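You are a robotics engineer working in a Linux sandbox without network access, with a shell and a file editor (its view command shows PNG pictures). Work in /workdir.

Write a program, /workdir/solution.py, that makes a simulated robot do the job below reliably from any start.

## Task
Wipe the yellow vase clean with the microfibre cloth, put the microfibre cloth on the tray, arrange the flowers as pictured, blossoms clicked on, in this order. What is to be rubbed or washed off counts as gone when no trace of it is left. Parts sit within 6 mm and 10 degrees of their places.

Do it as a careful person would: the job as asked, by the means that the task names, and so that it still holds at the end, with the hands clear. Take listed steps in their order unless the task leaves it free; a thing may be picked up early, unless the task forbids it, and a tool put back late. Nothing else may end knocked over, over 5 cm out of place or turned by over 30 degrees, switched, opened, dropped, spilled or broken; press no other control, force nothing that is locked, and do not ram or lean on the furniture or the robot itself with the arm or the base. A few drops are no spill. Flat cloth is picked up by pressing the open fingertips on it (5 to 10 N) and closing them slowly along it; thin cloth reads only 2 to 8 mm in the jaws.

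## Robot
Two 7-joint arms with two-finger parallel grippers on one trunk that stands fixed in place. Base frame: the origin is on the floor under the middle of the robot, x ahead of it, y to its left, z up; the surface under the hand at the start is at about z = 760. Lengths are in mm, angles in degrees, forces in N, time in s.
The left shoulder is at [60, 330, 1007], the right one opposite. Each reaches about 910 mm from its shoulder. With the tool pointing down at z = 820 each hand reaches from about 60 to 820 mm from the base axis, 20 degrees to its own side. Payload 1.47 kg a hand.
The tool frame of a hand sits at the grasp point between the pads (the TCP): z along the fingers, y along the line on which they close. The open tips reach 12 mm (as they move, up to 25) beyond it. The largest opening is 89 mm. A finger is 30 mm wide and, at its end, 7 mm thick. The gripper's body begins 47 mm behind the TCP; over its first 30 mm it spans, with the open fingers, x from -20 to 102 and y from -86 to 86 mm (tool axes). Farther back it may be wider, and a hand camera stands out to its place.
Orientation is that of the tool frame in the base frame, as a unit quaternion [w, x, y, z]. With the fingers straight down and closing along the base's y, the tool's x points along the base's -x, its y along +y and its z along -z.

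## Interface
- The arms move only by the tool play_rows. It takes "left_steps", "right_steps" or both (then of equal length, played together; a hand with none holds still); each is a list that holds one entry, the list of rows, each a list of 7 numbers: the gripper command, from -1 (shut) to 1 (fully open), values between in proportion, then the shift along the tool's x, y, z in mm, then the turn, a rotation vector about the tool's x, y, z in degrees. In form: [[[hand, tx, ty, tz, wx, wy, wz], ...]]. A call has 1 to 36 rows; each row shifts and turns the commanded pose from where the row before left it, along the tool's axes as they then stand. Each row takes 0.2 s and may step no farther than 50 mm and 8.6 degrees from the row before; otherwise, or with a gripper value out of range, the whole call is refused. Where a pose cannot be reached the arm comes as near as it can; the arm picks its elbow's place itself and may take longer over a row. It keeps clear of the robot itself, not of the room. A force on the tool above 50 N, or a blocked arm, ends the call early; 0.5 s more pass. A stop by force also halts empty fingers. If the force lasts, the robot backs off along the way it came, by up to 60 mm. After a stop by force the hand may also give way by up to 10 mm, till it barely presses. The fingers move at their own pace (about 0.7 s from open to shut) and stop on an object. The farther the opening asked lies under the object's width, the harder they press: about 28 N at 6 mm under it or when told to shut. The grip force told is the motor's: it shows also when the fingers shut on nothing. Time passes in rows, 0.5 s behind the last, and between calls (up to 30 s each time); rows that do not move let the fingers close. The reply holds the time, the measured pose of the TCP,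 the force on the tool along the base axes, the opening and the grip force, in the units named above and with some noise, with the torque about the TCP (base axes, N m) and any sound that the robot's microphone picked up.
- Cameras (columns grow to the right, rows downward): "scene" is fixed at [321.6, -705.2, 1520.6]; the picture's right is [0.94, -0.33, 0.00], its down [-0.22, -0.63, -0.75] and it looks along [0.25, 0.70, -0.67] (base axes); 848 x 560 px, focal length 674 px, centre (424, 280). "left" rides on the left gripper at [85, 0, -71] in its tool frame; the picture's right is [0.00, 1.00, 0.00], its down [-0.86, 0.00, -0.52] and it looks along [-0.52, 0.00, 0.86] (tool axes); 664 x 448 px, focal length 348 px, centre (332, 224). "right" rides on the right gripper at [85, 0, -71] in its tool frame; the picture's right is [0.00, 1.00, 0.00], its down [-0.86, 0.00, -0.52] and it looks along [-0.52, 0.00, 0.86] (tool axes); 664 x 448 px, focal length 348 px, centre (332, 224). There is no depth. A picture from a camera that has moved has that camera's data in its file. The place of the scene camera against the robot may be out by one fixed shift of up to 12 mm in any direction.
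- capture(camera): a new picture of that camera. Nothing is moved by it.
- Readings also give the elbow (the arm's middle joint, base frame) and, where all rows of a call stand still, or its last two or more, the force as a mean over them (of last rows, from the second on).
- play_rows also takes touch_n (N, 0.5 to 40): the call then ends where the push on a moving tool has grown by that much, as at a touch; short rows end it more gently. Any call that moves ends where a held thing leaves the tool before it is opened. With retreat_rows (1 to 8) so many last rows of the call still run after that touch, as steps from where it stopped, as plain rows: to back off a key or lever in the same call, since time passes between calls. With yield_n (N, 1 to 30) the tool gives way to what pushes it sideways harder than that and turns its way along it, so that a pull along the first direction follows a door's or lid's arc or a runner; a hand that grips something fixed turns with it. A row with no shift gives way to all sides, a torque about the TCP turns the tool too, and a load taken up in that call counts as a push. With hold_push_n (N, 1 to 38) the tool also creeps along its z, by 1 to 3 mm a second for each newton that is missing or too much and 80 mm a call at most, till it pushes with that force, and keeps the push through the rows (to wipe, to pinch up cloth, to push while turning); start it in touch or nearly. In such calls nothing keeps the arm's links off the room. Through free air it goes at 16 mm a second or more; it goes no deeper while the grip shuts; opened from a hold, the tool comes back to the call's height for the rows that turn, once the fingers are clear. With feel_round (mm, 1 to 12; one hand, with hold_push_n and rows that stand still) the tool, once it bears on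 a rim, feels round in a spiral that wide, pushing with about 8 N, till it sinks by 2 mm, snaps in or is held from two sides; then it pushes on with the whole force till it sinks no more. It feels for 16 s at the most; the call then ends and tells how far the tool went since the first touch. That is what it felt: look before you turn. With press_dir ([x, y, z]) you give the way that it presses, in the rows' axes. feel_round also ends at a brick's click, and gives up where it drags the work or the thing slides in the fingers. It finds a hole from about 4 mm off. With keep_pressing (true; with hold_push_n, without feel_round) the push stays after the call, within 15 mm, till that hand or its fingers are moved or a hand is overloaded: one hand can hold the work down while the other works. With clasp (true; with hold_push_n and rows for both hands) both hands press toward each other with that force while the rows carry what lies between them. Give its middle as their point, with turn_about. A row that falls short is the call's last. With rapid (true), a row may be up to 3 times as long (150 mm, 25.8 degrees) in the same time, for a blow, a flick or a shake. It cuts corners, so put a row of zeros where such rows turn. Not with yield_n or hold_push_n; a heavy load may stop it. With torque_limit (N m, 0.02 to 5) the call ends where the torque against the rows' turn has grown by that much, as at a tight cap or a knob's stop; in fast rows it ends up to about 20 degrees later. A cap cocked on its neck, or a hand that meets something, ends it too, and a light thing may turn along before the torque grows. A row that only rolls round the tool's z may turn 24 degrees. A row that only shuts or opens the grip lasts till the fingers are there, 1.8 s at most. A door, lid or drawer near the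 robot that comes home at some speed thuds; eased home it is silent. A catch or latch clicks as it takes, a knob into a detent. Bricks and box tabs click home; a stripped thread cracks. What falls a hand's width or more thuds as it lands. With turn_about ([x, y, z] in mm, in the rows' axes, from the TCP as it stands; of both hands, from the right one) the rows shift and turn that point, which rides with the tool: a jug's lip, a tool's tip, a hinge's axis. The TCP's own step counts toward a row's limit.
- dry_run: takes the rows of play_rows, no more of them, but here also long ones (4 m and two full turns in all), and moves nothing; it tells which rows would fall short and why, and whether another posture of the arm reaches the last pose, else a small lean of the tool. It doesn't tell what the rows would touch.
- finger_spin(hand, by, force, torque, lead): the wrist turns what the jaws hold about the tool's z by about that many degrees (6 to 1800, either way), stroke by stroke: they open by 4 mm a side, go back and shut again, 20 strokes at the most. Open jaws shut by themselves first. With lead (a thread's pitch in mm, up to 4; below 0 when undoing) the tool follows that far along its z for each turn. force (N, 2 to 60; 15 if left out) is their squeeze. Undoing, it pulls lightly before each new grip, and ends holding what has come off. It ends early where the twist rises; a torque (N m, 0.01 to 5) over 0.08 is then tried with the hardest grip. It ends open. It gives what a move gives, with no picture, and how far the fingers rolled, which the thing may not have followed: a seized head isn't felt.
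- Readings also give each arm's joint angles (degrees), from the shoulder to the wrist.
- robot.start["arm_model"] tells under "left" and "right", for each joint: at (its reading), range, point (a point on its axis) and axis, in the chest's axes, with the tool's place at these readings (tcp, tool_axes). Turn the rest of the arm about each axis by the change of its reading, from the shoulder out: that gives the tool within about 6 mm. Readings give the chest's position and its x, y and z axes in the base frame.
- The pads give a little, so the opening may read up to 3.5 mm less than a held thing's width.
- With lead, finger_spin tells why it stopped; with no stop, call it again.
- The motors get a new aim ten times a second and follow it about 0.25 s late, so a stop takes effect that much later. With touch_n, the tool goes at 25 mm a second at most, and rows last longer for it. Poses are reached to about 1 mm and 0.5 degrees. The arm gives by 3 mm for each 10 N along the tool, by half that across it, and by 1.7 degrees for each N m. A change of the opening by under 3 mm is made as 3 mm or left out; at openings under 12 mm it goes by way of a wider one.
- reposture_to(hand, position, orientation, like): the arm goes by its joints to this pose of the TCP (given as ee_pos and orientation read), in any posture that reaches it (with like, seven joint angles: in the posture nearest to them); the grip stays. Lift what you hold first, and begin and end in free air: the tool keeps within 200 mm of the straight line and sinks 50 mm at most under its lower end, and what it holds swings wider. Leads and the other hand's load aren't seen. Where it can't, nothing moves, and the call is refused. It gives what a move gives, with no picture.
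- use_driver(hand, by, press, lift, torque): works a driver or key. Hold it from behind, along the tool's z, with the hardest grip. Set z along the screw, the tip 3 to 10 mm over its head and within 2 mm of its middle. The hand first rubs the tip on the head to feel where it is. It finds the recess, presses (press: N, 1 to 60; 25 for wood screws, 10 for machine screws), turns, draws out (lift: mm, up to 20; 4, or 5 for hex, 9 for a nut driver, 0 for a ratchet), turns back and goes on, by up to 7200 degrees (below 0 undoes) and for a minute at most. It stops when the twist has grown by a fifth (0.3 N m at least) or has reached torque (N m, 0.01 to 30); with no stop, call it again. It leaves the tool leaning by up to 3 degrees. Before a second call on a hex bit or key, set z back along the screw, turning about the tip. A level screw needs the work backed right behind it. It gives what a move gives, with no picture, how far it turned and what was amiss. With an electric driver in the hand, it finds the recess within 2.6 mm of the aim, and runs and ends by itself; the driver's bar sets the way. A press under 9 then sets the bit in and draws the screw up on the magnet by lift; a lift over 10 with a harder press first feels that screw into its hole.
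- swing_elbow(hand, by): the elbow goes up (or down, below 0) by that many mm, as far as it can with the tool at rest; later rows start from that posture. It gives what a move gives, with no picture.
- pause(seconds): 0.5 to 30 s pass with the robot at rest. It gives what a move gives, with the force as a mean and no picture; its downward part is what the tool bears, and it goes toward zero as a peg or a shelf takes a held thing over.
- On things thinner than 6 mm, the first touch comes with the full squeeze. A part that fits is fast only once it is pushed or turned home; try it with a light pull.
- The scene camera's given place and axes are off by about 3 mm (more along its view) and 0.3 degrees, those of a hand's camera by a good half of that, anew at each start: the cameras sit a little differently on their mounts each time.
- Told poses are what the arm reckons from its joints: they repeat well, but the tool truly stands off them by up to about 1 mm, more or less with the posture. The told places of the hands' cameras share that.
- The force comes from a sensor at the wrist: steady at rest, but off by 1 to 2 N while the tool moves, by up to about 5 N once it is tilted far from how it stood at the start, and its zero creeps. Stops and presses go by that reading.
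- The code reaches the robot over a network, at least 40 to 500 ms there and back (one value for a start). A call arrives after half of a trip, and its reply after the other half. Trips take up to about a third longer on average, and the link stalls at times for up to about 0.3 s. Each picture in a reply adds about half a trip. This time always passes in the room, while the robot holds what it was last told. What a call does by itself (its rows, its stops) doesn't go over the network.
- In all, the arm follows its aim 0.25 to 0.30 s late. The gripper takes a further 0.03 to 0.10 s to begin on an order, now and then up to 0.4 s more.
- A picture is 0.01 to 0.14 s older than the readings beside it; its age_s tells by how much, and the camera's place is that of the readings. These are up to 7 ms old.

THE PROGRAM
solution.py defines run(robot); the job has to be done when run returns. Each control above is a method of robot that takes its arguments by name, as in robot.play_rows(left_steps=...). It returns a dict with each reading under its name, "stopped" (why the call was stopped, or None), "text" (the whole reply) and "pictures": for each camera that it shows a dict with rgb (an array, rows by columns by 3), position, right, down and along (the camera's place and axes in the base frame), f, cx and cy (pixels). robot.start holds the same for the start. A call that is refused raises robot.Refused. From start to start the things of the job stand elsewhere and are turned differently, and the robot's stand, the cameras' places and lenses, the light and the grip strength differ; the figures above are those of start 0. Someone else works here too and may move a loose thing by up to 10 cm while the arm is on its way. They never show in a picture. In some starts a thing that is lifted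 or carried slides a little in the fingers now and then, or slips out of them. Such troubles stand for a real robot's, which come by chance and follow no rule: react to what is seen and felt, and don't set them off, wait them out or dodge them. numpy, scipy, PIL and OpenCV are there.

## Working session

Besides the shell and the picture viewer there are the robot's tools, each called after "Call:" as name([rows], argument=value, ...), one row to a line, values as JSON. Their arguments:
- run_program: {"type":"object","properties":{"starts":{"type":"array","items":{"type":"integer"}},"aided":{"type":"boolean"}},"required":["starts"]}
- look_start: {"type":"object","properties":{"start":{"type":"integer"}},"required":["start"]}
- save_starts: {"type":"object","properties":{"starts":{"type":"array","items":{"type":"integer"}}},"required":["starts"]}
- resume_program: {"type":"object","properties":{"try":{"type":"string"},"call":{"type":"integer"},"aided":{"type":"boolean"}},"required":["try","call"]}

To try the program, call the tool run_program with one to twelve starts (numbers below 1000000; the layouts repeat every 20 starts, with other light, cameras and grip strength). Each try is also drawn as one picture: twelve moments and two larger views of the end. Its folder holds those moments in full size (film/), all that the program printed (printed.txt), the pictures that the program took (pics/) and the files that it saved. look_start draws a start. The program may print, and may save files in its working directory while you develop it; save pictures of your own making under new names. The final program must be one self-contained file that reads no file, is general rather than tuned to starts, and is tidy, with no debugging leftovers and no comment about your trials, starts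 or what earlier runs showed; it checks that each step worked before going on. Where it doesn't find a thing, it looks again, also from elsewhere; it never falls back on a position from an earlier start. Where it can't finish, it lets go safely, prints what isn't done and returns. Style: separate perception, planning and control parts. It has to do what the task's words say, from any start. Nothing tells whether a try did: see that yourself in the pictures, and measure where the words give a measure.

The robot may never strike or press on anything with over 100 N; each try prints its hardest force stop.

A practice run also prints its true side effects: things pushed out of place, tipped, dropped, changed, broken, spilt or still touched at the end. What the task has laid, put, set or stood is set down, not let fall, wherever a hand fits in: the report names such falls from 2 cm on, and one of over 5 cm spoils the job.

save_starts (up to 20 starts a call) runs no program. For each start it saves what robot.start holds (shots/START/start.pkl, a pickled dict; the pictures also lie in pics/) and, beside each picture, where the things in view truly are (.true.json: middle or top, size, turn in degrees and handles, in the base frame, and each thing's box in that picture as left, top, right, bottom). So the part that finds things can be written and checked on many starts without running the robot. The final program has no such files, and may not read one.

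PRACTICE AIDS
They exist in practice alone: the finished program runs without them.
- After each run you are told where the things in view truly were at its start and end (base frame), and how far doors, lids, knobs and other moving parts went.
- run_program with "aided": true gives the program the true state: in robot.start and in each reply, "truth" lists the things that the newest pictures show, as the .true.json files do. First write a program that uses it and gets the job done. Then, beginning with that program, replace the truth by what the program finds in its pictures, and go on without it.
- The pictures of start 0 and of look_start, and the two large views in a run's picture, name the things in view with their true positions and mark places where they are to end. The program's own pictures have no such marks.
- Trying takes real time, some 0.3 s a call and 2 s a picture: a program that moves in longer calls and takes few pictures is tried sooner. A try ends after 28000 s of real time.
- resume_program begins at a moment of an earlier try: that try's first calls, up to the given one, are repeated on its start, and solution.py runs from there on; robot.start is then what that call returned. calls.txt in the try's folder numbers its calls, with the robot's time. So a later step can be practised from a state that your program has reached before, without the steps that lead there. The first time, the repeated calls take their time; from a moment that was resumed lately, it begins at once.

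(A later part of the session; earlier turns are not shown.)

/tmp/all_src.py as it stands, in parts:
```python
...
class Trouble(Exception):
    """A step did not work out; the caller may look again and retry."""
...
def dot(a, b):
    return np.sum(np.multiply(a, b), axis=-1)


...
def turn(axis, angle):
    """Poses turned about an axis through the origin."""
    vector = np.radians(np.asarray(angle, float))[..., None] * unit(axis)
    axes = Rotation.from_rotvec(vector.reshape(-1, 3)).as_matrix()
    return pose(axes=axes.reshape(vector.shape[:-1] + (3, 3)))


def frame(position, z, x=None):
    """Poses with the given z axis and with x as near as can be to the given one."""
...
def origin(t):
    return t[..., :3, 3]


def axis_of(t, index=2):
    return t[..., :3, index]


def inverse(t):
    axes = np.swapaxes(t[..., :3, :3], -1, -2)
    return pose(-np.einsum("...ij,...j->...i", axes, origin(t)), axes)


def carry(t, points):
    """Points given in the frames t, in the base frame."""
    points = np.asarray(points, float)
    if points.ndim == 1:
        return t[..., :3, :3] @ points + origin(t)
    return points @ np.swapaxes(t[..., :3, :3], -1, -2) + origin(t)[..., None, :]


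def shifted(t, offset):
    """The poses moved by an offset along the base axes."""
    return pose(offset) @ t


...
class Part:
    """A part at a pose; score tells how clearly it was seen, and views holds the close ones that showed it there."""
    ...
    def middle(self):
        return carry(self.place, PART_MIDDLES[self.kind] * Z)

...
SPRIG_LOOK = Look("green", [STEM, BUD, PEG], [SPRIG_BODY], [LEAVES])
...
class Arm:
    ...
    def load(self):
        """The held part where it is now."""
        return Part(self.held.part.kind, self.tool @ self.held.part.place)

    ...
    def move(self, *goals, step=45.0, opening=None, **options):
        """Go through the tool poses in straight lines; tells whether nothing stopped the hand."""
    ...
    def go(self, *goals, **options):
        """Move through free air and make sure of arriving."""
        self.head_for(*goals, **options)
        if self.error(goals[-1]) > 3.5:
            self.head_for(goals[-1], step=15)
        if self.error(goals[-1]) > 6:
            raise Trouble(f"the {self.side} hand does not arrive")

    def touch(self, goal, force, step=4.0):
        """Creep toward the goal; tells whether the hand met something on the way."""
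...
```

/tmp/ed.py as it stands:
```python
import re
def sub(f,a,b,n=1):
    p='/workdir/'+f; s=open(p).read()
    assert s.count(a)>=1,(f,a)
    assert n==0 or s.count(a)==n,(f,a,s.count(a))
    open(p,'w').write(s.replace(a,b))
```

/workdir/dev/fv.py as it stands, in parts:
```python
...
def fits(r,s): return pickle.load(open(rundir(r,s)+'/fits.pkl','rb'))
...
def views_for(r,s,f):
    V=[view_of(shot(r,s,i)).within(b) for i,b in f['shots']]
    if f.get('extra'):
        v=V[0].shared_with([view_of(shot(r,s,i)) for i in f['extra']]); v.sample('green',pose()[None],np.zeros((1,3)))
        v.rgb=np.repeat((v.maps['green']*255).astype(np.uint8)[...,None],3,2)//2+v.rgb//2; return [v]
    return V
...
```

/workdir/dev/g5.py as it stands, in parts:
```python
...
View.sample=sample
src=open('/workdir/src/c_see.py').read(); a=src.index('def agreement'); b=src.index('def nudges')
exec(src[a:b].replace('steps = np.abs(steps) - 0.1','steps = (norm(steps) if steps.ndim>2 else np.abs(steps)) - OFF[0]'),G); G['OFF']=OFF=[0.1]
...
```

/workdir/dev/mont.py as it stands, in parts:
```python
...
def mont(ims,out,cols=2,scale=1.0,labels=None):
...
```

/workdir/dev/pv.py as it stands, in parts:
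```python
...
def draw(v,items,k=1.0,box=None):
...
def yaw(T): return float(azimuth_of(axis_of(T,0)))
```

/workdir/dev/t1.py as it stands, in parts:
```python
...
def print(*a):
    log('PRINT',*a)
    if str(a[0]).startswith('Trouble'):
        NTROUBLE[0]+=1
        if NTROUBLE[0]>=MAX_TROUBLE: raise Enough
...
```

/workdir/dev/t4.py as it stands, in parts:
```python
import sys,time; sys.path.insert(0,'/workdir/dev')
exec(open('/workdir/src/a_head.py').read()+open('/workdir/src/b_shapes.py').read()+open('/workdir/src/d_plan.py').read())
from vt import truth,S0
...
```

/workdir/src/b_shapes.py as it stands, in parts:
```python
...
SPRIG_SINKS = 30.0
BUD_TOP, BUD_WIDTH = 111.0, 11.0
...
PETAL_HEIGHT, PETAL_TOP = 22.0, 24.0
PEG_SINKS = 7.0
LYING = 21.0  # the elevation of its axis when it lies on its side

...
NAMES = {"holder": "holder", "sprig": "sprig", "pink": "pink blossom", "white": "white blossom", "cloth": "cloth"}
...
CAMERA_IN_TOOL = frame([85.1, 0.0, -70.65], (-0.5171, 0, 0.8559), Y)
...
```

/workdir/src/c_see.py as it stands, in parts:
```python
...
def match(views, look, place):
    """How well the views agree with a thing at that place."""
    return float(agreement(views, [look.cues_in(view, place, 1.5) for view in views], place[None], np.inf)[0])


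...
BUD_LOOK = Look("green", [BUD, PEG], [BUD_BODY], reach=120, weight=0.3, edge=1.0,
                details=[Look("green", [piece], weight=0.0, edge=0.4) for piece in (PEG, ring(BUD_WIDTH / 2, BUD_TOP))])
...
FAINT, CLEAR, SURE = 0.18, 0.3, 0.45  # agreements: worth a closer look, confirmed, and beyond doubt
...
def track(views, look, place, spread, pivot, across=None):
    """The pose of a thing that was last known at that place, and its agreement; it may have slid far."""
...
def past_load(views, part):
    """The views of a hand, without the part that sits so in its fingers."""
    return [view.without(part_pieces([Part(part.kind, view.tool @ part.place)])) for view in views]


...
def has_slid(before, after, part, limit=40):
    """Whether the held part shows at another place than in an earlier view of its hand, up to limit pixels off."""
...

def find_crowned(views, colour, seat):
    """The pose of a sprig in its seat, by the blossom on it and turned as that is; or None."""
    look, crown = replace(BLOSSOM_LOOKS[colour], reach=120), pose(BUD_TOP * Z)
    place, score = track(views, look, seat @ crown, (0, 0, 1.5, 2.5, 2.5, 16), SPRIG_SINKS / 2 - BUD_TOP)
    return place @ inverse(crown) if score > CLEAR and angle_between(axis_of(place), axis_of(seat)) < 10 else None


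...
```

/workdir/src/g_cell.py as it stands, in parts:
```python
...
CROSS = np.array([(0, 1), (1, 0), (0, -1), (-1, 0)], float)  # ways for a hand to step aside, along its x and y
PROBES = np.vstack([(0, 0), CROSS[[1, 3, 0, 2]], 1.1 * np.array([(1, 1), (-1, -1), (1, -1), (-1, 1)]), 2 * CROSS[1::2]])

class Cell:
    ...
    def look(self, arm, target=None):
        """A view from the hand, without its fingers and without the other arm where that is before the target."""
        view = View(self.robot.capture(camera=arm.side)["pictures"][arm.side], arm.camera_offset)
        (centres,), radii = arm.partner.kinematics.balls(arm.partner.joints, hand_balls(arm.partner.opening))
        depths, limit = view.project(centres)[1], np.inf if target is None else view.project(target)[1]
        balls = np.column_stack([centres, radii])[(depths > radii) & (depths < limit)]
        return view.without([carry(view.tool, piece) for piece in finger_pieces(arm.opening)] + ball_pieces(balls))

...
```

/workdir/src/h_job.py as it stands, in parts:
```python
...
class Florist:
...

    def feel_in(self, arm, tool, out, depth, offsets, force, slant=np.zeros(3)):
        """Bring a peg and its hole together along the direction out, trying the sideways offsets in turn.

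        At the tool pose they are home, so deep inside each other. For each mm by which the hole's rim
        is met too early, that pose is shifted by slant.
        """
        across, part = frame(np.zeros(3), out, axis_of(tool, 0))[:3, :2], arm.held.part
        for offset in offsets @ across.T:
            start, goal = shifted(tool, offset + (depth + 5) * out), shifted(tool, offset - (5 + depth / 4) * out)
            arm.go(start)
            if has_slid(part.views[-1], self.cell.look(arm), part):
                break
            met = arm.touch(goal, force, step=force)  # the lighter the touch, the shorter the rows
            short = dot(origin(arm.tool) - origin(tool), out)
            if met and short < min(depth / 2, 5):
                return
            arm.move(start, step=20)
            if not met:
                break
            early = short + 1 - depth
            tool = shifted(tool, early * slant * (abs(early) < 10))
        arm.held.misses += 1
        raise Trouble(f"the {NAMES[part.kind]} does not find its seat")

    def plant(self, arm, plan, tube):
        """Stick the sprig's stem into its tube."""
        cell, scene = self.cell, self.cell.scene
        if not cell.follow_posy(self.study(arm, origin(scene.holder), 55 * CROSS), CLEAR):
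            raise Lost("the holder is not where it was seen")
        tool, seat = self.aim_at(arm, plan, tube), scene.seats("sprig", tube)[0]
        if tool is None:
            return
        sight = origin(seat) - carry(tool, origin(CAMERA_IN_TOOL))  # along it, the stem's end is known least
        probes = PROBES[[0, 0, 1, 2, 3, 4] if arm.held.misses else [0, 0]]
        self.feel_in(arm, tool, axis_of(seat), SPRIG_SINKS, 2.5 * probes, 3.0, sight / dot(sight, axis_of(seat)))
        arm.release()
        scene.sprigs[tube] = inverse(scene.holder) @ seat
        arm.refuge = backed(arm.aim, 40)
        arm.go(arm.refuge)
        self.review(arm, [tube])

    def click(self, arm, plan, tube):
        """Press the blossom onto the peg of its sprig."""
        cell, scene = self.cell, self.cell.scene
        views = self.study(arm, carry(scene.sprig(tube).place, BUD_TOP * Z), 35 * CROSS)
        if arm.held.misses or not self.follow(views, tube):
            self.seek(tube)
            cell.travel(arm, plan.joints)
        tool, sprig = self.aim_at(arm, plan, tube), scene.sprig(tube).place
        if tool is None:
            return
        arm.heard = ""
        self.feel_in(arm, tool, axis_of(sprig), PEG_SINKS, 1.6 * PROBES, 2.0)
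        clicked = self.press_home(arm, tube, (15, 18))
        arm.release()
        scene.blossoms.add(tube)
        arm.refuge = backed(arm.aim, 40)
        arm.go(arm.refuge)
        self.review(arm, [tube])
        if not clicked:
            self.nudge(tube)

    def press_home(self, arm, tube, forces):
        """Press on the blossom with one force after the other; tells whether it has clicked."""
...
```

View /workdir/v/m.png

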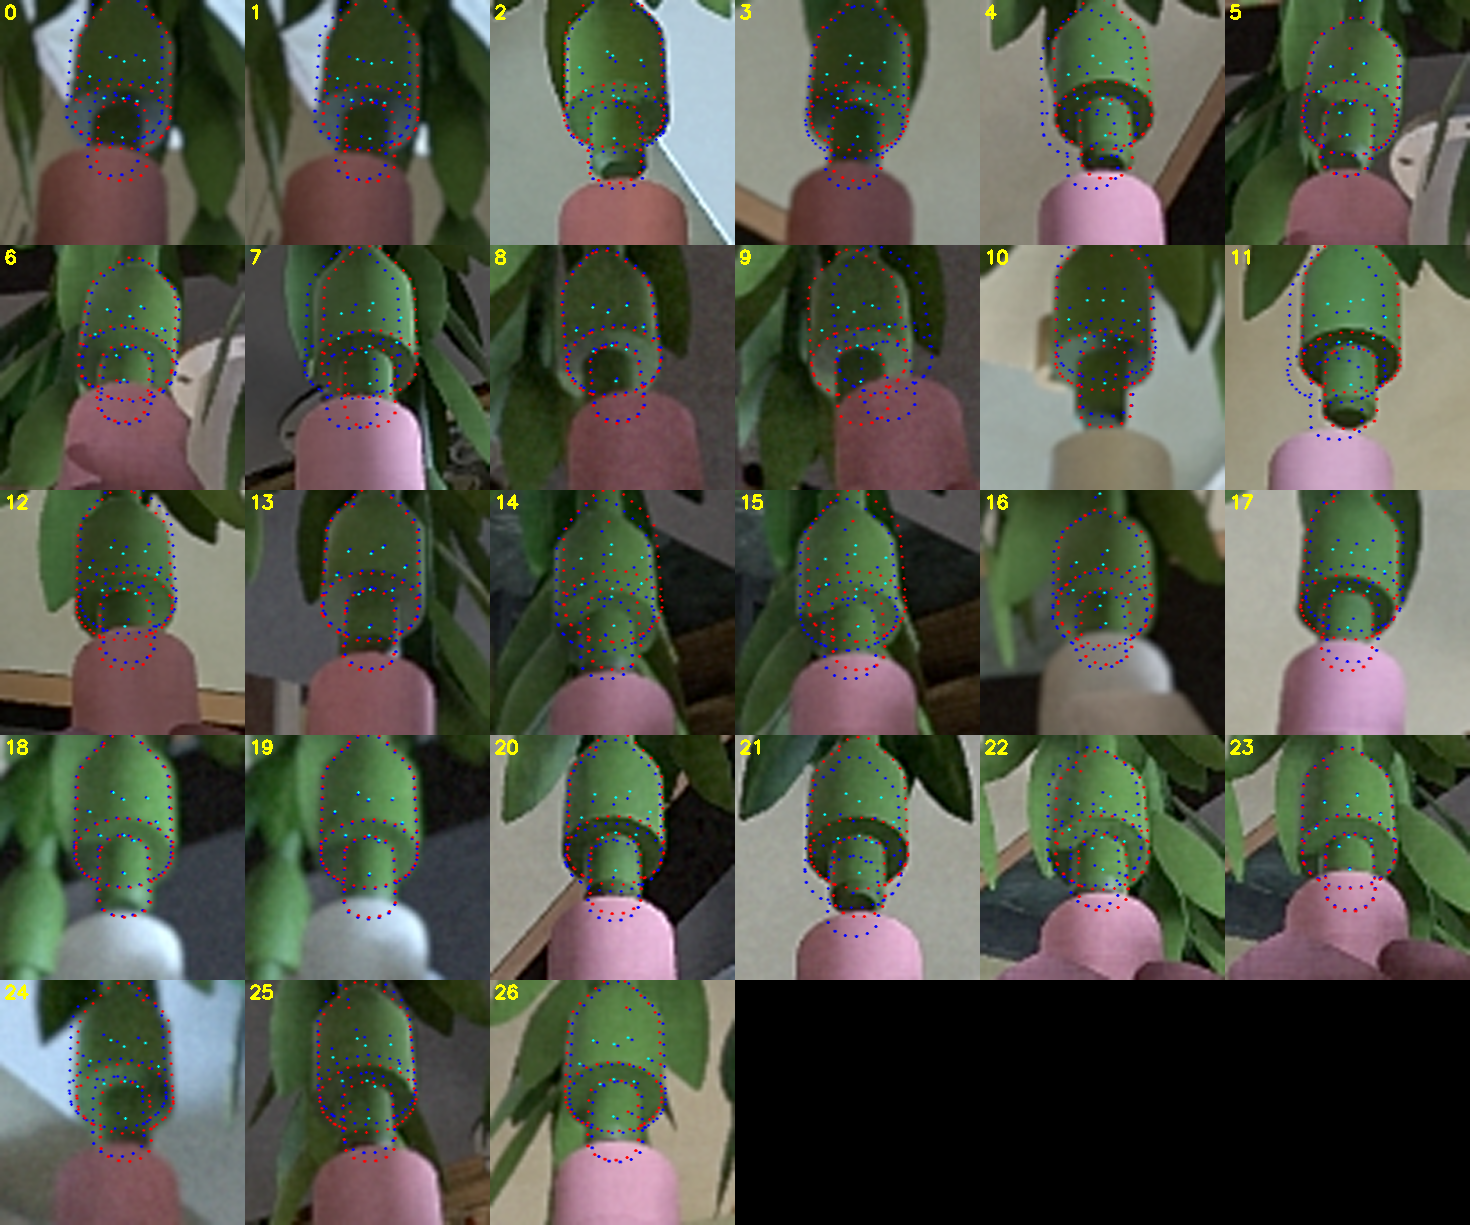

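```bash
cd /workdir; cp -r src src_bak7; python - <<'EOF'
exec(open('/tmp/ed.py').read())
s=open('src/h_job.py').read()
a=s.index("    def feel_in("); b=s.index("    def plant(")
s=s[:a]+'''    def feel_in(self, arm, tool, sprig, depth, offsets, force, early=0.0):
        """Bring a peg and its hole together along the sprig's axis; gives how far they stay short of home.

        At the tool pose they are home, so deep inside each other. The sideways offsets are tried in turn.
        Pictures tell least about the line of sight, so the aim moves along that line by as much as the
        hole's rim is met early.
        """
        part, out, hold = arm.held.part, axis_of(sprig), inverse(sprig) @ tool
        sight = origin(tool @ part.place) - origin(tool @ CAMERA_IN_TOOL)
        for offset in offsets @ frame(np.zeros(3), out, axis_of(tool, 0))[:3, :2].T:
            sprig = shifted(sprig, sight * early / dot(sight, out))
            arm.go(shifted(sprig @ hold, (depth + 9) * out))
            view = self.cell.look(arm)
            if has_slid(part.views[-1], view, part):
                break
            if part.kind != "sprig":  # each touch may tip the sprig in its tube
                sprig = find_swayed(past_load([view], part), sprig)
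            home = shifted(sprig @ hold, offset)
            start = shifted(home, (depth + 5) * out)
            arm.go(start)
            met = arm.touch(shifted(home, -(5 + depth / 4) * out), force, step=force)  # a light touch needs short rows
            short = dot(origin(arm.tool) - origin(home), out)
            if met and short < min(depth / 2, 5):
                return short
            arm.move(start, step=20)
            if not met:
                break
            early = (short - depth) * (abs(short - depth) < 10)
        arm.held.misses += 1
        raise Trouble(f"the {NAMES[part.kind]} does not find its seat")

'''+s[b:]
open('src/h_job.py','w').write(s)
sub('src/h_job.py','''        sight = origin(seat) - carry(tool, origin(CAMERA_IN_TOOL))  # along it, the stem's end is known least
        probes = PROBES[[0, 0, 1, 2, 3, 4] if arm.held.misses else [0, 0]]
        self.feel_in(arm, tool, axis_of(seat), SPRIG_SINKS, 2.5 * probes, 3.0, sight / dot(sight, axis_of(seat)))
''','''        self.feel_in(arm, tool, seat, SPRIG_SINKS - 1, 2.5 * (PROBES if arm.held.misses else PROBES[:2]), 3.0)
''')
sub('src/h_job.py','''        self.feel_in(arm, tool, axis_of(sprig), PEG_SINKS, 1.6 * PROBES, 2.0)
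        clicked = self.press_home(arm, tube, (15, 18))
''','''        short = self.feel_in(arm, tool, sprig, PEG_SINKS, 1.2 * PROBES, 2.0, PEG_EARLY)
        clicked = self.press_home(arm, tube, (15, 18))
        if not clicked and abs(short) > 2.2:  # it may rest beside the peg
            arm.held.misses += 1
            raise Trouble(f"the {NAMES[arm.held.part.kind]} does not click")
''')
sub('src/b_shapes.py','PEG_SINKS = 7.0\n','PEG_SINKS, PEG_EARLY = 7.0, 1.2  # the peg meets it that much sooner than the pictures suggest\n')
sub('src/g_cell.py','PROBES = np.vstack([(0, 0), CROSS[[1, 3, 0, 2]], 1.1 * np.array([(1, 1), (-1, -1), (1, -1), (-1, 1)]), 2 * CROSS[1::2]])','PROBES = np.vstack([np.zeros((2, 2)), CROSS[[1, 3, 0, 2]]])   # and to try a seat')
sub('src/c_see.py','''def find_crowned(''','''def find_swayed(views, sprig):
    """The pose of a planted sprig, shifted as its top has swayed."""
    place, score = track(views, BUD_LOOK, sprig, (1.5, 1.5, 0, 0, 0, 0), BUD_TOP)
    return place if score > max(CLEAR, match(views, BUD_LOOK, sprig) + 0.03) else sprig


def find_crowned(''')
EOF
grep -v "#" runs/023_start1013/log.txt | grep -E "PICK|pick|PRINT|survey|relocate|SEAT|PLANT|HAND_OVER|turn_vase" | cut -c1-170 | head -70
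```

```text
  31.7   105   survey -> ho 0.57 sp 0.60 sp 0.61 sp 0.64 sp 0.57 sp 0.51 wh 0.63 wh 0.24 wh 0.23 pi 0.57 pi 0.56 pi 0.49 pi 0.45
  88.3   172   turn_vase -> -67.92
 206.4  1121   turn_vase -> 5.98
 215.2  1137 PICK holder None
 215.2  1137   pick -> r tube36 c0.6 [433, -293, 831] t27 a0
 225.0  1154   relocate -> fit3 holder 0.79 [ 432. -274.  797.] err [-1.1 -0.8  2.2] tilt 26/26
 225.0  1154   pick -> r tube36 c0.4 [431, -290, 831] t26 a0
 235.4  1172 SEAT None r  c0.3 [479, 90, 948] t0 
 254.2  1218 PICK sprig 0
 254.2  1219   pick -> l stem22 c2.4 [259, -81, 787] t0 a79
 272.6  1246   relocate -> fit7 sprig 0.65 [290. -89. 773.] err [-0.6 -2.   3. ] tilt 79/79
 272.6  1246   pick -> l stem22 c2.3 [259, -80, 787] t0 a79
 281.2  1260 HAND_OVER l  c0.8 [402, -250, 862] t19 
 315.9  1331 PLANT 0 r  c0.3 [481, 88, 1031] t0 
 336.1  1377 PICK sprig 4
 336.1  1377   pick -> r stem22 c2.8 [305, -127, 787] t0 a79
 349.1  1392   relocate -> fit13 sprig 0.69 [ 317. -157.  773.] err [ 1.4 -1.5 -0.1] tilt 80/79
 349.1  1392   pick -> r stem22 c2.5 [308, -127, 787] t0 a80
 357.6  1404 HAND_OVER r  c1.1 [437, -310, 863] t20 
 392.4  1464 PLANT 4 l  c0.4 [522, 131, 1003] t20 
 413.6  1508 PICK sprig 1
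 413.6  1508   pick -> r stem22 c3.1 [656, -91, 786] t0 a73
 430.4  1532   relocate -> fit19 sprig 0.66 [627. -91. 779.] err [1.4 0.3 0.1] tilt 73/74
 430.4  1533   pick -> r stem22 c2.7 [659, -86, 786] t0 a73
 438.3  1544 HAND_OVER r  c1.1 [506, -228, 859] t13 
 481.2  1634 PLANT 1 l  c0.3 [437, 128, 1005] t20 
 503.1  1689 PICK sprig 3
 503.1  1689   pick -> l stem22 c4.6 [555, -113, 801] t15 a82
 513.5  1707   relocate -> fit25 sprig 0.72 [ 580. -117.  784.] err [-1.3 -1.   0.8] tilt 81/81
 513.5  1708   pick -> l stem22 c4.8 [554, -110, 802] t15 a81
 521.9  1722 HAND_OVER l  c0.9 [405, -254, 868] t21 
 558.5  1804 PLANT 3 r  c0.2 [523, 45, 1006] t20 
 580.4  1857 PICK sprig 2
 580.4  1858   pick -> none
 580.4  1858 PRINT Trouble: no sprig is seen within reach.
 611.1  1932   survey -> sp 0.56 wh 0.69 wh 0.27 wh 0.21 pi 0.55 pi 0.51 pi 0.47 pi 0.45
 611.1  1932 PICK sprig 2
 611.1  1933   pick -> none
 611.1  1933 PRINT Trouble: no sprig is seen within reach.
 657.3  2020   survey -> sp 0.53 wh 0.65 wh 0.24 wh 0.22 pi 0.58 pi 0.53 pi 0.47 pi 0.46
 657.3  2020 PICK sprig 2
 657.3  2021   pick -> none
 657.3  2021 PRINT Trouble: no sprig is seen within reach.
 706.0  2135   survey -> sp 0.53 wh 0.67 wh 0.27 pi 0.52 pi 0.50 pi 0.49 pi 0.43
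 706.0  2135 PICK sprig 2
 706.0  2136   pick -> l leaves52 c4.8 [445, -12, 791] t15 a91
 745.0  2188   relocate -> fit37 sprig 0.67 [439. -15. 771.] err [-0.  -0.4 -1.7] tilt 82/81
 745.0  2189   pick -> none
 745.0  2189 PICK sprig 2
 745.0  2189   pick -> none
 745.0  2189 PRINT Trouble: no sprig is seen within reach.
 776.1  2262   survey -> sp 0.58 wh 0.67 wh 0.25 wh 0.25 pi 0.55 pi 0.52 pi 0.48 pi 0.47
 776.1  2262 PICK sprig 2
 776.1  2263   pick -> none
 776.1  2263 PRINT Trouble: no sprig is seen within reach.
 823.7  2358   survey -> sp 0.57 wh 0.66 wh 0.26 wh 0.24 pi 0.58 pi 0.53 pi 0.51 pi 0.48
 823.7  2358 PICK sprig 2
 823.7  2359   pick -> l leaves52 c4.8 [444, -12, 792] t15 a91
 860.7  2406   relocate -> fit42 sprig 0.68 [439. -16. 771.] err [ 0.2 -0.6 -2. ] tilt 81/81
 860.7  2406   pick -> none
 860.7  2406 PICK sprig 2
 860.7  2407   pick -> none
 860.7  2407 PRINT Trouble: no sprig is seen within reach.
 890.9  2485   survey -> sp 0.53 wh 0.67 wh 0.26 wh 0.23 pi 0.52 pi 0.51 pi 0.48 pi 0.46
 890.9  2485 PICK sprig 2
 890.9  2485   pick -> l leaves52 c4.8 [445, -12, 791] t15 a91
 928.1  2534   relocate -> fit45 sprig 0.68 [439. -15. 771.] err [-0.1 -0.5 -1.9] tilt 82/81
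 928.1  2535   pick -> none
 928.1  2535 PICK sprig 2
 928.1  2535   pick -> none
```

```bash
cd /workdir; cat dev/mock.py; cat dev/x9.py; cat dev/mocks.sh
```

```text
"""kinematic mock: python mock.py LAYOUT [v]"""
import sys,os,pickle,glob,time,traceback
import numpy as np
N=int(sys.argv[1]); VERB=len(sys.argv)>2
G={}
exec(compile(''.join(open(f).read() for f in sorted(glob.glob('/workdir/src/[a-h]_*.py'))),'/tmp/all_src.py','exec'),G); globals().update({k:v for k,v in G.items() if not k.startswith('__')})
open('/tmp/all_src.py','w').write(''.join(open(f).read() for f in sorted(glob.glob('/workdir/src/[a-h]_*.py'))))
np.set_printoptions(suppress=True,precision=1)
D=pickle.load(open(f'/workdir/v/scene{N}.pkl','rb'))
class W: pass
W.ground=Ground(**D['ground']); W.vase=D['vase'].copy(); W.cloth=D['cloth'].copy(); W.mark=D['mark']%360; W.dirty=True
W.parts=[Part(k,p.copy()) for k,p in D['parts']]; W.mounted=[]; [W.ground.settle(p) for p in W.parts]; W.pics=0; W.calls=0
for k,n in (('sprig',5),('pink',4),('white',1)):
    while sum(p.kind==k for p in W.parts)>n: W.parts.remove([p for p in W.parts if p.kind==k][-1])
    if sum(p.kind==k for p in W.parts)<n:
        print('adding',k)
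        W.parts.append(Part(k,frame((360,-267,770.5),heading(14,21),Z)@pose(-14*Z)) if k=='white' else Part(k,frame((330,-120,762.5),heading(-20,9))))
if os.environ.get('UP'):
    for p in [p for p in W.parts if p.kind=='white']+[p for p in W.parts if p.kind=='pink'][:2]:
        m=p.middle(); p.place=pose((m[0],m[1],W.ground.height(m)+24))@turn(X,180)
def say(*a): print('%6.1f'%R.t,*[np.round(x,1) if isinstance(x,(np.ndarray,float)) else x for x in a],flush=True)
class Mock:
    class Refused(Exception): pass
    def __init__(s,n):
        s.start=pickle.load(open(f'/workdir/shots/{n%20}/start.pkl','rb')); s.t=0
        s.K={a:Kinematics(s.start,a) for a in SIDES}; s.q={a:np.array(s.start[a+'_joint angles']) for a in s.K}; s.w={a:88.8 for a in s.K}
        s.aim={a:s.tool(a) for a in s.K}; s.held={a:None for a in s.K}; s.heard=''; s.worst={}
        for a in s.K:
            C=s.tool(a)@CAMERA_IN_TOOL; s.start['pictures'][a].update(position=origin(C),right=axis_of(C,0),down=axis_of(C,1),along=axis_of(C,2))
    def tool(s,a): return s.K[a].forward(s.q[a])[0][0]
    def rep(s,stopped=None):
        o={'time_s':s.t,'stopped':stopped,'text':'','heard':s.heard}; s.heard=''; W.calls+=1
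        for a in s.K:
            T=s.tool(a); x,y,z,w=Rotation.from_matrix(T[:3,:3]).as_quat()
            o.update({a+'_ee_pos':origin(T).round(1).tolist(),a+'_orientation':[w,x,y,z],a+'_joint angles':s.q[a].tolist(),a+'_wrist_force':[0,0,0],a+'_grip_width':s.w[a]})
        if stopped: s.aim={a:s.tool(a) for a in s.K}
        return o
    def follow(s,a):
        h=s.held[a]; T=s.tool(a)
        if h and h[0]=='vase':
            W.mark=h[2]+wrap(azimuth_of(axis_of(T,1))-h[1])
        elif h and h[0]!='cloth': h[0].place=T@h[1]
    def monitor(s,a,what):
        b=SIDES[1-SIDES.index(a)]; c,r=s.K[a].balls(s.q[a],hand_balls(s.w[a])); c2,r2=s.K[b].balls(s.q[b],hand_balls(s.w[b]))
        hs=[h[0] for h in s.held.values() if h]
        o=Obstacles([(c_,c_,r_) for c_,r_ in zip(c2[0],r2)]); o.floor=0
        obs={'arm':(o,8),'ground':(ground_obstacles(W.ground),0),'parts':(part_obstacles([p for p in W.parts+W.mounted if p not in hs]),-3.2)}
        if not(s.held[a] and s.held[a][0]=='vase'): obs['vase']=(vase_obstacles(W.vase),0)
        for k,(o,lim) in obs.items():
            g=o.clearance(c,r)[0]
            if g<lim and g<s.worst.get((k,int(s.t/10)),99)-2: s.worst[(k,int(s.t/10))]=g; say('   GAP',what,a,k,float(g),origin(s.tool(a)),'ball',int((o.distance(c)-r).argmin()))
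        if s.held[a] and isinstance(s.held[a][0],Part) and what=='swing':
            bl=s.held[a][0].balls(); g=(obs['ground'][0]+obs['parts'][0]+vase_obstacles(W.vase)).clearance(bl[:,:3],bl[:,3])
            if g<0: say('   LOADGAP',a,float(g))
    def contact(s,a):
        h=s.held[a]; T=s.tool(a); tip=carry(T,finger_reach(s.w[a])*Z)
        if h is None: return W.cloth is not None and norm((tip-W.cloth)[:2])<50 and tip[2]<780
        if h[0]=='cloth': return tip[2]<783 or (norm((tip-origin(W.vase))[:2])<vase_radius(tip[2]-760)+20 and tip[2]<900)
        if h[0]=='vase': return False
        p=h[0]; bl=p.balls()
        if p.kind=='holder' and norm((origin(p.place)-origin(W.vase))[:2])<6: return origin(p.place)[2]<882
        for m in W.mounted:
            if p.kind=='sprig' and m.kind=='holder':
                for mo in m.place@HOLDER_MOUTHS:
                    l=carry(inverse(mo),origin(p.place))
                    if norm(l[:2])<3 and l[2]<-29.5: return True
            if p.kind in('pink','white') and m.kind=='sprig':
                l=carry(inverse(m.place),origin(p.place))
                if norm(l[:2])<2 and l[2]<BUD_TOP+0.5: return True
        return (bl[:,2]-bl[:,3]).min()<760.0
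    def fingers(s,a,want):
        T=s.tool(a); h=s.held[a]
        if h:
            if want>s.w[a]+3:
                s.held[a]=None; s.w[a]=want
                if h[0]=='cloth': W.cloth=carry(T,24*Z)*(1,1,0)+760*Z; say('cloth laid',carry(inverse(W.ground.tray),W.cloth))
                elif h[0]=='vase': say('vase let go, mark',W.mark)
                elif any(g and g[0] is h[0] for g in s.held.values()): say('handed over',origin(T))
                elif origin(h[0].place)[2]>860: W.parts.remove(h[0]); W.mounted.append(h[0]); say('MOUNTED',h[0].kind,a,origin(h[0].place)-origin(W.vase),'lean',float(angle_between(axis_of(T),-axis_of(h[0].place))),'q',s.q[a].round())
                else:
                    p=h[0]; say('set down',p.kind,origin(p.place),'tilt',float(angle_between(axis_of(p.place),Z)))
                    if p.kind in('pink','white') and axis_of(p.place)[2]<0.8: p.place=pose(carry(p.place,14*Z)*(1,1,0)+760*Z)@tipped(azimuth_of(axis_of(p.place)))
                    if p.kind=='sprig': p.place=frame(origin(p.place)*(1,1,0)+762.3*Z,heading(azimuth_of(axis_of(p.place)),9.5))
            return
        if want<s.w[a]:
            if want<20 and norm(origin(T)-origin(W.vase)-143*Z)<8: s.held[a]=('vase',azimuth_of(axis_of(T,1)),W.mark); s.w[a]=71.2; say('vase held',a,'lean',float(angle_between(axis_of(T),-Z)),'q',s.q[a].round()); return
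            tip=carry(T,24*Z)
            if want<5 and W.cloth is not None and norm((tip-W.cloth)[:2])<50 and tip[2]<790: s.held[a]=('cloth',); W.cloth=None; s.w[a]=12; say('cloth held',a,'lean',float(angle_between(axis_of(T),-Z))); return
            if want<5:
                best=min(((norm(carry(p.place,hh*Z)-carry(T,17*Z)),i,w,n) for i,p in enumerate(W.parts) for hh,w,n in {'holder':[(50,13.2,'tube')],'sprig':[(107,11.2,'bud'),(26,4.5,'stem'),(18,4.5,'stem'),(10,4.5,'stem'),(33,4.5,'stem'),(116,11.2,'head'),(70,20,'leaves')]}.get(p.kind,[(22,32,'petals'),(17,32,'petals'),(-3,12,'foot')])),default=(99,))
                if best[0]<12:
                    p=W.parts[best[1]]; s.held[a]=(p,inverse(T)@p.place); s.w[a]=best[2]
                    say('took',p.kind,best[3],a,origin(T),'tool tilt',float(angle_between(axis_of(T),-Z)),'to axis',float(angle_between(axis_of(T),-axis_of(p.place))),'q',s.q[a].round()); return
        s.w[a]=want
    def play_rows(s,left_steps=None,right_steps=None,touch_n=None,hold_push_n=None,**k):
        a='left' if left_steps else 'right'; rows=(left_steps or right_steps)[0]; s.t+=0.8; assert len(rows)<=36
        for i,r in enumerate(rows):
            assert -1<=r[0]<=1 and np.linalg.norm(r[1:4])<=50 and np.linalg.norm(r[4:])<=8.6,r
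            new=s.aim[a]@pose(r[1:4],Rotation.from_rotvec(r[4:],degrees=True).as_matrix()); s.t+=0.2
            for T in blend(s.aim[a],new,int(norm(r[1:4])*2)+1 if touch_n else 2)[1:]:
                q,ok=s.K[a].follow(s.q[a],T[None],8); s.q[a]=q[0]; s.follow(a)
                if not ok[0]: say('   SHORT',a,origin(T),s.q[a].round())
                if touch_n and s.contact(a): return s.rep('touch')
            s.aim[a]=new; s.fingers(a,(r[0]+1)*44.4); s.monitor(a,'rows')
            if s.held[a] and s.held[a][0]=='cloth' and s.contact(a) and origin(new)[2]>820 and abs(wrap(azimuth_of(origin(new)-origin(W.vase))-W.mark))<10: W.dirty=False
        if hold_push_n and hold_push_n>10: s.heard='snap'
        if VERB: say('     rows',a,len(rows),origin(s.aim[a]))
        return s.rep()
    def reposture_to(s,hand,position,orientation,like):
        s.t+=1+abs(s.q[hand]-like).max()/45
        for q in np.linspace(s.q[hand],like,int(abs(s.q[hand]-like).max()/4)+2): s.q[hand]=q; s.follow(hand); s.monitor(hand,'swing')
        s.aim[hand]=s.tool(hand)
        if VERB: say('     swing',hand,origin(s.aim[hand]))
        return s.rep()
    def pause(s,seconds): s.t+=seconds; return s.rep()
    def capture(s,camera):
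        W.pics+=1; s.t+=0.5; C=s.tool(camera)@CAMERA_IN_TOOL
        return {'pictures':{camera:dict(position=origin(C),right=axis_of(C,0),down=axis_of(C,1),along=axis_of(C,2),f=348,cx=332,cy=224,rgb=np.zeros((448,664,3),np.uint8),snap=[(p,p.place.copy()) for p in W.parts+W.mounted])}}
R=Mock(N)
_init,_within=View.__init__,View.within
def init(s,p,pieces): _init(s,p,pieces); s.base=pose(); s.snap=p['snap']
def within(s,place): v=_within(s,place); v.base=place; return v
View.__init__,View.within=init,within
def kind_of(look):
    if look is BUD_LOOK or look is STEM_LOOK or look is TOP_LOOK: return 'sprig'
    if look.colour in('pink','white'): return look.colour
    for d in (PART_LOOKS,HELD_LOOKS):
        for k,v in d.items():
            if v is look: return k
def fit_(views,look,place,spread,pivot=0.0,*a,**k):
    views=[v for v in views if v.frames(carry(place,pivot*Z),look.reach)]
    if look is STAND_LOOK: return place,0.0
    if not views: say('   no view of',kind_of(look)); return place,0.0
    if look is VASE_LOOK: return W.vase,0.5
    v=views[-1]; c=[inverse(v.base)@T for p,T in v.snap if p.kind==kind_of(look)]
    T=min(c,key=lambda T:norm(carry(T,60*Z*(kind_of(look)=='sprig'))-carry(place,60*Z*(kind_of(look)=='sprig'))))
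    pt=carry(T,(111 if look is BUD_LOOK or look is TOP_LOOK else PART_MIDDLES[kind_of(look)])*Z)
    if not any(v.frames(pt,0) for v in views): say('   out of view',kind_of(look)); return place,0.0
    return (T,0.65) if norm(origin(T)-origin(place))<15 else (place,0.05)
def find_parts_(views,kind,points,count):
    c=[Part(kind,p.place.copy(),0.55) for p in (W.parts if points[:,2].min()<800 else W.mounted) if p.kind==kind and norm((points-p.middle())[:,:2]).min()<10 and not any(h and h[0] is p for h in R.held.values())]
    c.sort(key=lambda p:norm((points.mean(0)-p.middle())[:2])); return c[:count]
def find_mark_(views,vase,least,within=None):
    seen=np.array([a for a in np.arange(0,360,1.5) if any(dot(unit(v.position-origin(vase)-80*Z-45*heading(a)),heading(a,20))>0.35 and v.frames(origin(vase)+80*Z+45*heading(a),0) for v in views)])
    vis=len(seen) and np.abs(wrap(seen-W.mark)).min()<3
    return (Mark(W.mark,80,14,15) if W.dirty and vis else None),seen
G.update(fit=fit_,match=lambda *a:0.5,find_parts=find_parts_,find_vase=lambda v,a=None:(W.vase,0.5),find_cloth=lambda v:W.cloth,has_slid=lambda *a:False,find_mark=find_mark_)
Ground.find=classmethod(lambda c,v,k=None:W.ground); G["track"]=fit_
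TIMES={}
for cls,names in ((Planner,'pick put rest show flank view cloth wipe rim'),(Reach,'path')):
    for n in names.split():
        def mk(f,n):
            def g(*a,**k):
                t=time.process_time()
                try: return f(*a,**k)
                finally: e=TIMES.setdefault(n,[0,0,0]); d=time.process_time()-t; e[0]+=1; e[1]+=d; e[2]=max(e[2],d)
            return g
        setattr(cls,n,mk(getattr(cls,n),n))
_path=Reach.path
def path_(s,a,b,m,sh=None):
    r=_path(s,a,b,m,sh)
    if r is not None: return r
    if m>10: say('   TIGHT PATH'); return None
    else:
        T=s.kinematics.forward(np.array([a,b]))[0]; c,r=s.kinematics.balls(np.array([a,b]),s.hand)
        say('NOPATH',a.round(),b.round(),origin(T).round().tolist(),axis_of(T).round(2).tolist(),s.gap(np.array([a,b])),(s.obstacles.distance(c)-r).argmin(1)); pickle.dump((vars(s.kinematics),s.hand,vars(s.obstacles),a,b),open(f'/tmp/nopath{N}.pkl','wb')); sys.exit()
Reach.path=path_
class Halt(BaseException): pass
for n in('rest','show'):
    def mk(f,n):
        def g(s,*a):
            r=f(s,*a)
            if r is None:
                say('   NONE',n,a[0],a[1].grip.name)
                if os.environ.get('X'): W.last=(s,a); raise Halt
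            return r
        return g
    setattr(Planner,n,mk(getattr(Planner,n),n))
t0=time.time()
try: G['run'](R)
except Halt: pass
except Exception: traceback.print_exc()
say('END layout',N,'mounted',len(W.mounted),'dirty',W.dirty,'calls',W.calls,'pics',W.pics,'cpu',time.time()-t0,{k:(v[0],round(v[1],1),round(v[2],1)) for k,v in TIMES.items()})
if os.environ.get('X'): exec(open(os.environ['X']).read())
from pv import *
np.set_printoptions(suppress=True,precision=1,linewidth=200)
D=pickle.load(open('/workdir/v/scene9.pkl','rb')); start=pickle.load(open('/workdir/shots/9/start.pkl','rb'))
K={a:Kinematics(start,a) for a in SIDES}; J={a:parked(K[a],a) for a in SIDES}
sc=Scene(Ground(**D['ground']),D['vase']); sc.put_holder(pose(origin(D['vase'])+122*Z)@turn(Z,45))
for k in range(5): sc.sprigs[k]=inverse(sc.holder)@sc.seats('sprig',k)[0]
P=Planner(sc,K,J)
for xy in ((413,300),(400,-260),(300,-300)):
  for az in range(0,360,60):
    p=Part('white',pose((*xy,760))@tipped(float(az))); sc.loose=[p]
    pl=P.pick([p],0)
    if pl is None: print(xy,az,None); continue
    h=Held(Part('white',inverse(pl.tool)@p.place),pl.grip); sc.loose=[]
    r=P.rest(pl.side,h); T=r.tool@h.part.place
    print(xy,az,pl.side,pl.grip.name,'%.1f'%pl.cost,'ang %.0f'%angle_between(axis_of(pl.tool),-axis_of(p.place)),pl.joints.round(),'-> %.1f'%r.cost,origin(T).round(),'tilt %.0f az %.0f'%(angle_between(axis_of(T),Z),azimuth_of(axis_of(T))))
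#!/bin/bash
cd /workdir/dev; L=${@:-0 1 2 3 4 5 6 7 17 9 10 11 12 13 14 15 19}
echo $L | tr ' ' '\n' | OMP_NUM_THREADS=1 xargs -P 2 -I{} sh -c 'python mock.py {} > /tmp/mock{}.txt 2>&1'
for i in $L; do echo == $i; grep -v -E "took|MOUNTED|handed|held|laid|let go" /tmp/mock$i.txt | uniq -c | cut -c1-125 | head -12; done
```

```bash
cd /workdir/dev; cat > x13.py <<'EOF'
from fv import *
F=fits('023','1013'); f=F[37]
ims=[draw(v,[(SPRIG_LOOK,f['after'])],1.1) for v in views_for('023','1013',f)[:2]]
mont(ims,'/workdir/v/m.png',2,1.0)
print(f['after'].round(2))
D=pickle.load(open('/workdir/v/scene13.pkl','rb')); print(origin(D['vase']),origin(D['ground']['stand']),yaw(D['ground']['stand']))
for k,p in D['parts']: print(k,Part(k,p).middle().round(),axis_of(p).round(2))
EOF
python x13.py
```

```text
[[-1.3000e-01  3.2000e-01  9.4000e-01  3.8362e+02]
 [-5.0000e-02 -9.5000e-01  3.2000e-01 -3.4060e+01]
 [ 9.9000e-01 -0.0000e+00  1.4000e-01  7.6292e+02]
 [ 0.0000e+00  0.0000e+00  0.0000e+00  1.0000e+00]]
[472.28366492  88.95729662 760.        ] [ 486.18955894 -146.83111611  760.        ] -0.20781545486865077
holder [ 433. -274.  798.] [-0.02 -0.45  0.89]
sprig [625. -93. 780.] [-0.94 -0.14  0.31]
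sprig [ 315. -156.  777.] [ 0.29 -0.93  0.22]
sprig [ 579. -117.  786.] [ 0.88 -0.46  0.16]
sprig [289. -87. 773.] [ 0.94 -0.28  0.19]
sprig [439. -16. 773.] [0.93 0.31 0.19]
white [380.  73. 773.] [-0.    0.01  1.  ]
pink [500. -25. 773.] [ 0.01 -0.03  1.  ]
pink [ 521. -223.  785.] [0.   0.01 1.  ]
pink [ 380. -172.  784.] [0. 0. 1.]
pink [ 310. -222.  773.] [ 0.01 -0.    1.  ]
```

View /workdir/v/m.png

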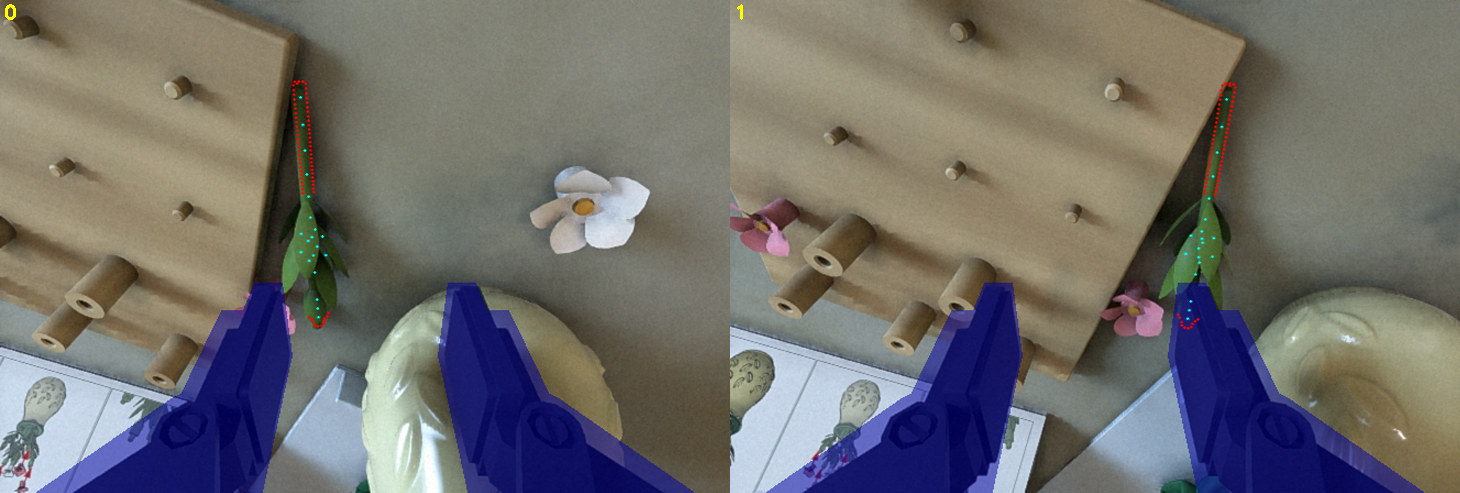

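```bash
cd /workdir; grep -v "#" runs/023_start1010/log.txt | grep -E "PICK|pick|PRINT|survey|relocate|seize" | cut -c1-130 | sed -n '14,62p'; echo; grep -v "#" runs/023_start1015/log.txt | awk '$1>380 && $1<565' | grep -v "flank ->" | cut -c1-150
```

```text
 342.6  1503   pick -> r stem22 c2.2 [313, -105, 787] t0 a79
 358.6  1523   relocate -> fit13 sprig 0.66 [ 301. -134.  775.] err [ 1.  -0.7  2.3] tilt 79/79
 358.6  1524   pick -> r stem22 c2.1 [315, -104, 787] t0 a79
 365.3  1532   seize -> right stem 4.8
 396.5  1595   seize -> left bud 11.3
 432.2  1677 PICK sprig 2
 432.2  1678   pick -> r stem22 c3.6 [634, -142, 787] t0 a72
 447.0  1702   relocate -> fit19 sprig 0.64 [ 589. -126.  782.] err [-1.   0.7  2. ] tilt 74/73
 447.0  1702   pick -> r stem22 c2.8 [633, -142, 787] t0 a74
 453.7  1712   seize -> right stem 4.8
 482.5  1775   seize -> left bud 11.5
 516.5  1854 PICK sprig 4
 516.5  1855   pick -> r stem22 c4.3 [545, -176, 799] t0 a80
 532.9  1882   relocate -> fit25 sprig 0.70 [ 584. -182.  786.] err [-2.3 -0.9  0.6] tilt 79/79
 532.9  1883   pick -> r stem22 c3.3 [544, -176, 798] t0 a79
 539.8  1894   seize -> right stem 4.8
 566.8  1958   seize -> left bud 11.3
 604.4  2039 PICK sprig 3
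 604.4  2039   pick -> none
 604.4  2039 PRINT Trouble: no sprig is seen within reach.
 633.1  2120   survey -> sp 0.61 wh 0.63 wh 0.24 wh 0.23 pi 0.58 pi 0.53 pi 0.47 pi 0.36
 633.1  2120 PICK sprig 3
 633.1  2121   pick -> l stem14 c4.7 [558, 12, 799] t0 a87
 671.4  2175   relocate -> fit33 sprig 0.72 [559.  45. 776.] err [ 1.3  0.2 -1. ] tilt 88/88
 671.4  2175   pick -> none
 671.4  2175 PICK sprig 3
 671.4  2175   pick -> none
 671.4  2175 PRINT Trouble: no sprig is seen within reach.
 697.5  2242   survey -> sp 0.62 wh 0.64 wh 0.22 wh 0.21 pi 0.58 pi 0.51 pi 0.49 pi 0.39
 697.5  2242 PICK sprig 3
 697.5  2243   pick -> none
 697.5  2243 PRINT Trouble: no sprig is seen within reach.
 746.2  2336   survey -> sp 0.62 wh 0.62 wh 0.23 wh 0.20 pi 0.56 pi 0.49 pi 0.49 pi 0.36
 746.2  2336 PICK sprig 3
 746.2  2337   pick -> l stem14 c4.6 [558, 13, 798] t0 a88
 783.4  2388   relocate -> fit37 sprig 0.71 [559.  45. 776.] err [ 1.1  0.5 -1.1] tilt 88/88
 783.4  2389   pick -> none
 783.4  2389 PICK sprig 3
 783.4  2389   pick -> none
 783.4  2389 PRINT Trouble: no sprig is seen within reach.
 814.0  2465   survey -> sp 0.61 wh 0.63 wh 0.25 wh 0.22 pi 0.56 pi 0.52 pi 0.49 pi 0.39
 814.0  2465 PICK sprig 3
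 814.0  2466   pick -> none
 814.0  2466 PRINT Trouble: no sprig is seen within reach.
 864.1  2563   survey -> sp 0.64 sp 0.24 wh 0.63 wh 0.23 wh 0.19 pi 0.58 pi 0.53 pi 0.52 pi 0.39
 864.1  2563 PICK sprig 3
 864.1  2564   pick -> r stem14 c4.6 [559, 12, 799] t0 a88
 897.6  2604   relocate -> fit42 sprig 0.63 [560.  43. 778.] err [ 1.8 -2.   0.7] tilt 88/88
 897.6  2605   pick -> r stem22 c3.3 [559, 10, 799] t0 a88

 382.1  1394   fit13 find_held STEM_LOOK 5@64 0.56 d [2.6, 5.4, -0.9] [-0.0, 1.1, 0.1] err [-0.1  2.5  8.3] tilt 19/19
 382.1  1394   fit14 near Pholder 5@64 0.65 d [4.1, 0.7, -0.0] [4.1, 0.7, -0.0] err [2.3 1.3 1.4] tilt 0/0
 387.1  1403   touch -> True 18.66 
 392.3  1415   touch -> True 18.44 
 393.3  1418 PRINT Trouble: the sprig does not find its seat.
 395.2  1421 PLANT 1 r  c0.1 [421, 11, 1010] t24 
 402.3  1438   fit15 find_held STEM_LOOK 5@71 0.57 d [2.9, -1.2, -0.8] [0.1, -0.1, 0.3] err [-0.5  2.7  7.8] tilt 21/22
 402.3  1438   fit16 near Pholder 5@71 0.62 d [-1.3, -0.0, 0.1] [-1.3, -0.0, 0.1] err [2.1 1.3 1.5] tilt 0/0
 407.3  1449   touch -> True 18.55 
 412.3  1462   touch -> True 18.33 
 417.4  1475   touch -> True 18.62 
 422.5  1488   touch -> True 18.59 
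 428.4  1504   touch -> True 18.42 
 433.4  1519   touch -> True 18.59 
 434.4  1522 PRINT Trouble: the sprig does not find its seat.
 436.8  1526 PLANT 1 r  c0.1 [421, 11, 1010] t24 
 444.1  1547   fit17 find_held STEM_LOOK 5@82 0.58 d [1.6, -1.8, -0.3] [0.4, -0.1, 0.2] err [-0.9  2.9  7.2] tilt 21/22
 444.1  1547   fit18 near Pholder 5@82 0.59 d [-1.0, 1.2, -0.1] [-1.0, 1.2, -0.1] err [2.1 0.5 1.4] tilt 0/0
 449.0  1558   touch -> True 17.86 
 455.0  1573   touch -> True 17.78 
 460.1  1590   touch -> True 17.75 
 463.9  1601   touch -> True 47.75 
 467.2  1610   touch -> True 41.9 
 470.5  1619   touch -> True 41.32 
 471.3  1621 PRINT Trouble: the sprig does not find its seat.
 472.5  1623 SET_DOWN right
 481.8  1642   touch -> True 13.0 
 484.0  1646 PICK sprig 1
 484.0  1646   pick -> r bud30 c1.5 [363, 161, 799] t61 a20
 489.9  1658   relocate -> fit19 sprig 0.73 [418. 217. 773.] err [ 1.1 -3.1  1.9] tilt 80/81
 489.9  1658   pick -> r stem22 c2.6 [428, 248, 787] t0 a80
 489.9  1658 PICK sprig 1
 489.9  1659   pick -> r stem22 c2.6 [428, 248, 787] t0 a80
 500.6  1677   relocate -> fit20 sprig 0.67 [419. 218. 773.] err [ 1.6 -2.   1.7] tilt 81/81
 500.6  1678   pick -> r stem22 c2.0 [428, 249, 786] t0 a81
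 505.6  1686   touch -> False 0.7 
 506.6  1688   seize -> right stem 4.8
 507.9  1692 HAND_OVER r  c1.5 [507, 170, 860] t21 
 523.7  1729   fit21 find_shown TOP_LOOK 4@99 0.75 d [1.1, -2.1, -1.1] [0.5, -3.7, 0.7] err [ 1.9 -1.8  2.3] tilt 59/60
 523.7  1730   fit22 find_shown TOP_LOOK 4@99 0.75 d [1.0, -1.9, -1.5] [0.5, -3.7, 0.8] err [ 1.8 -1.7  2.1] tilt 59/60
 531.5  1746   touch -> False 0.47 
 533.0  1749   seize -> left bud 11.2
 543.5  1772 PLANT 1 l  c0.3 [427, 10, 1008] t19 
 551.0  1794   fit23 find_held STEM_LOOK 5@104 0.60 d [0.2, 0.5, 0.8] [1.3, 0.3, 0.8] err [-2.4 -1.8 -1.7] tilt 20/20
 551.0  1795   fit24 near Pholder 5@104 0.66 d [-1.7, -3.8, 0.7] [-1.7, -3.8, 0.7] err [ 0.4 -2.4  2.1] tilt 0/0
 554.9  1805   touch -> True 36.8 
 558.1  1813   touch -> True 40.69 
 559.0  1815 PRINT Trouble: the sprig does not find its seat.
 561.3  1820 PLANT 1 l  c0.1 [425, 7, 1010] t19 
```

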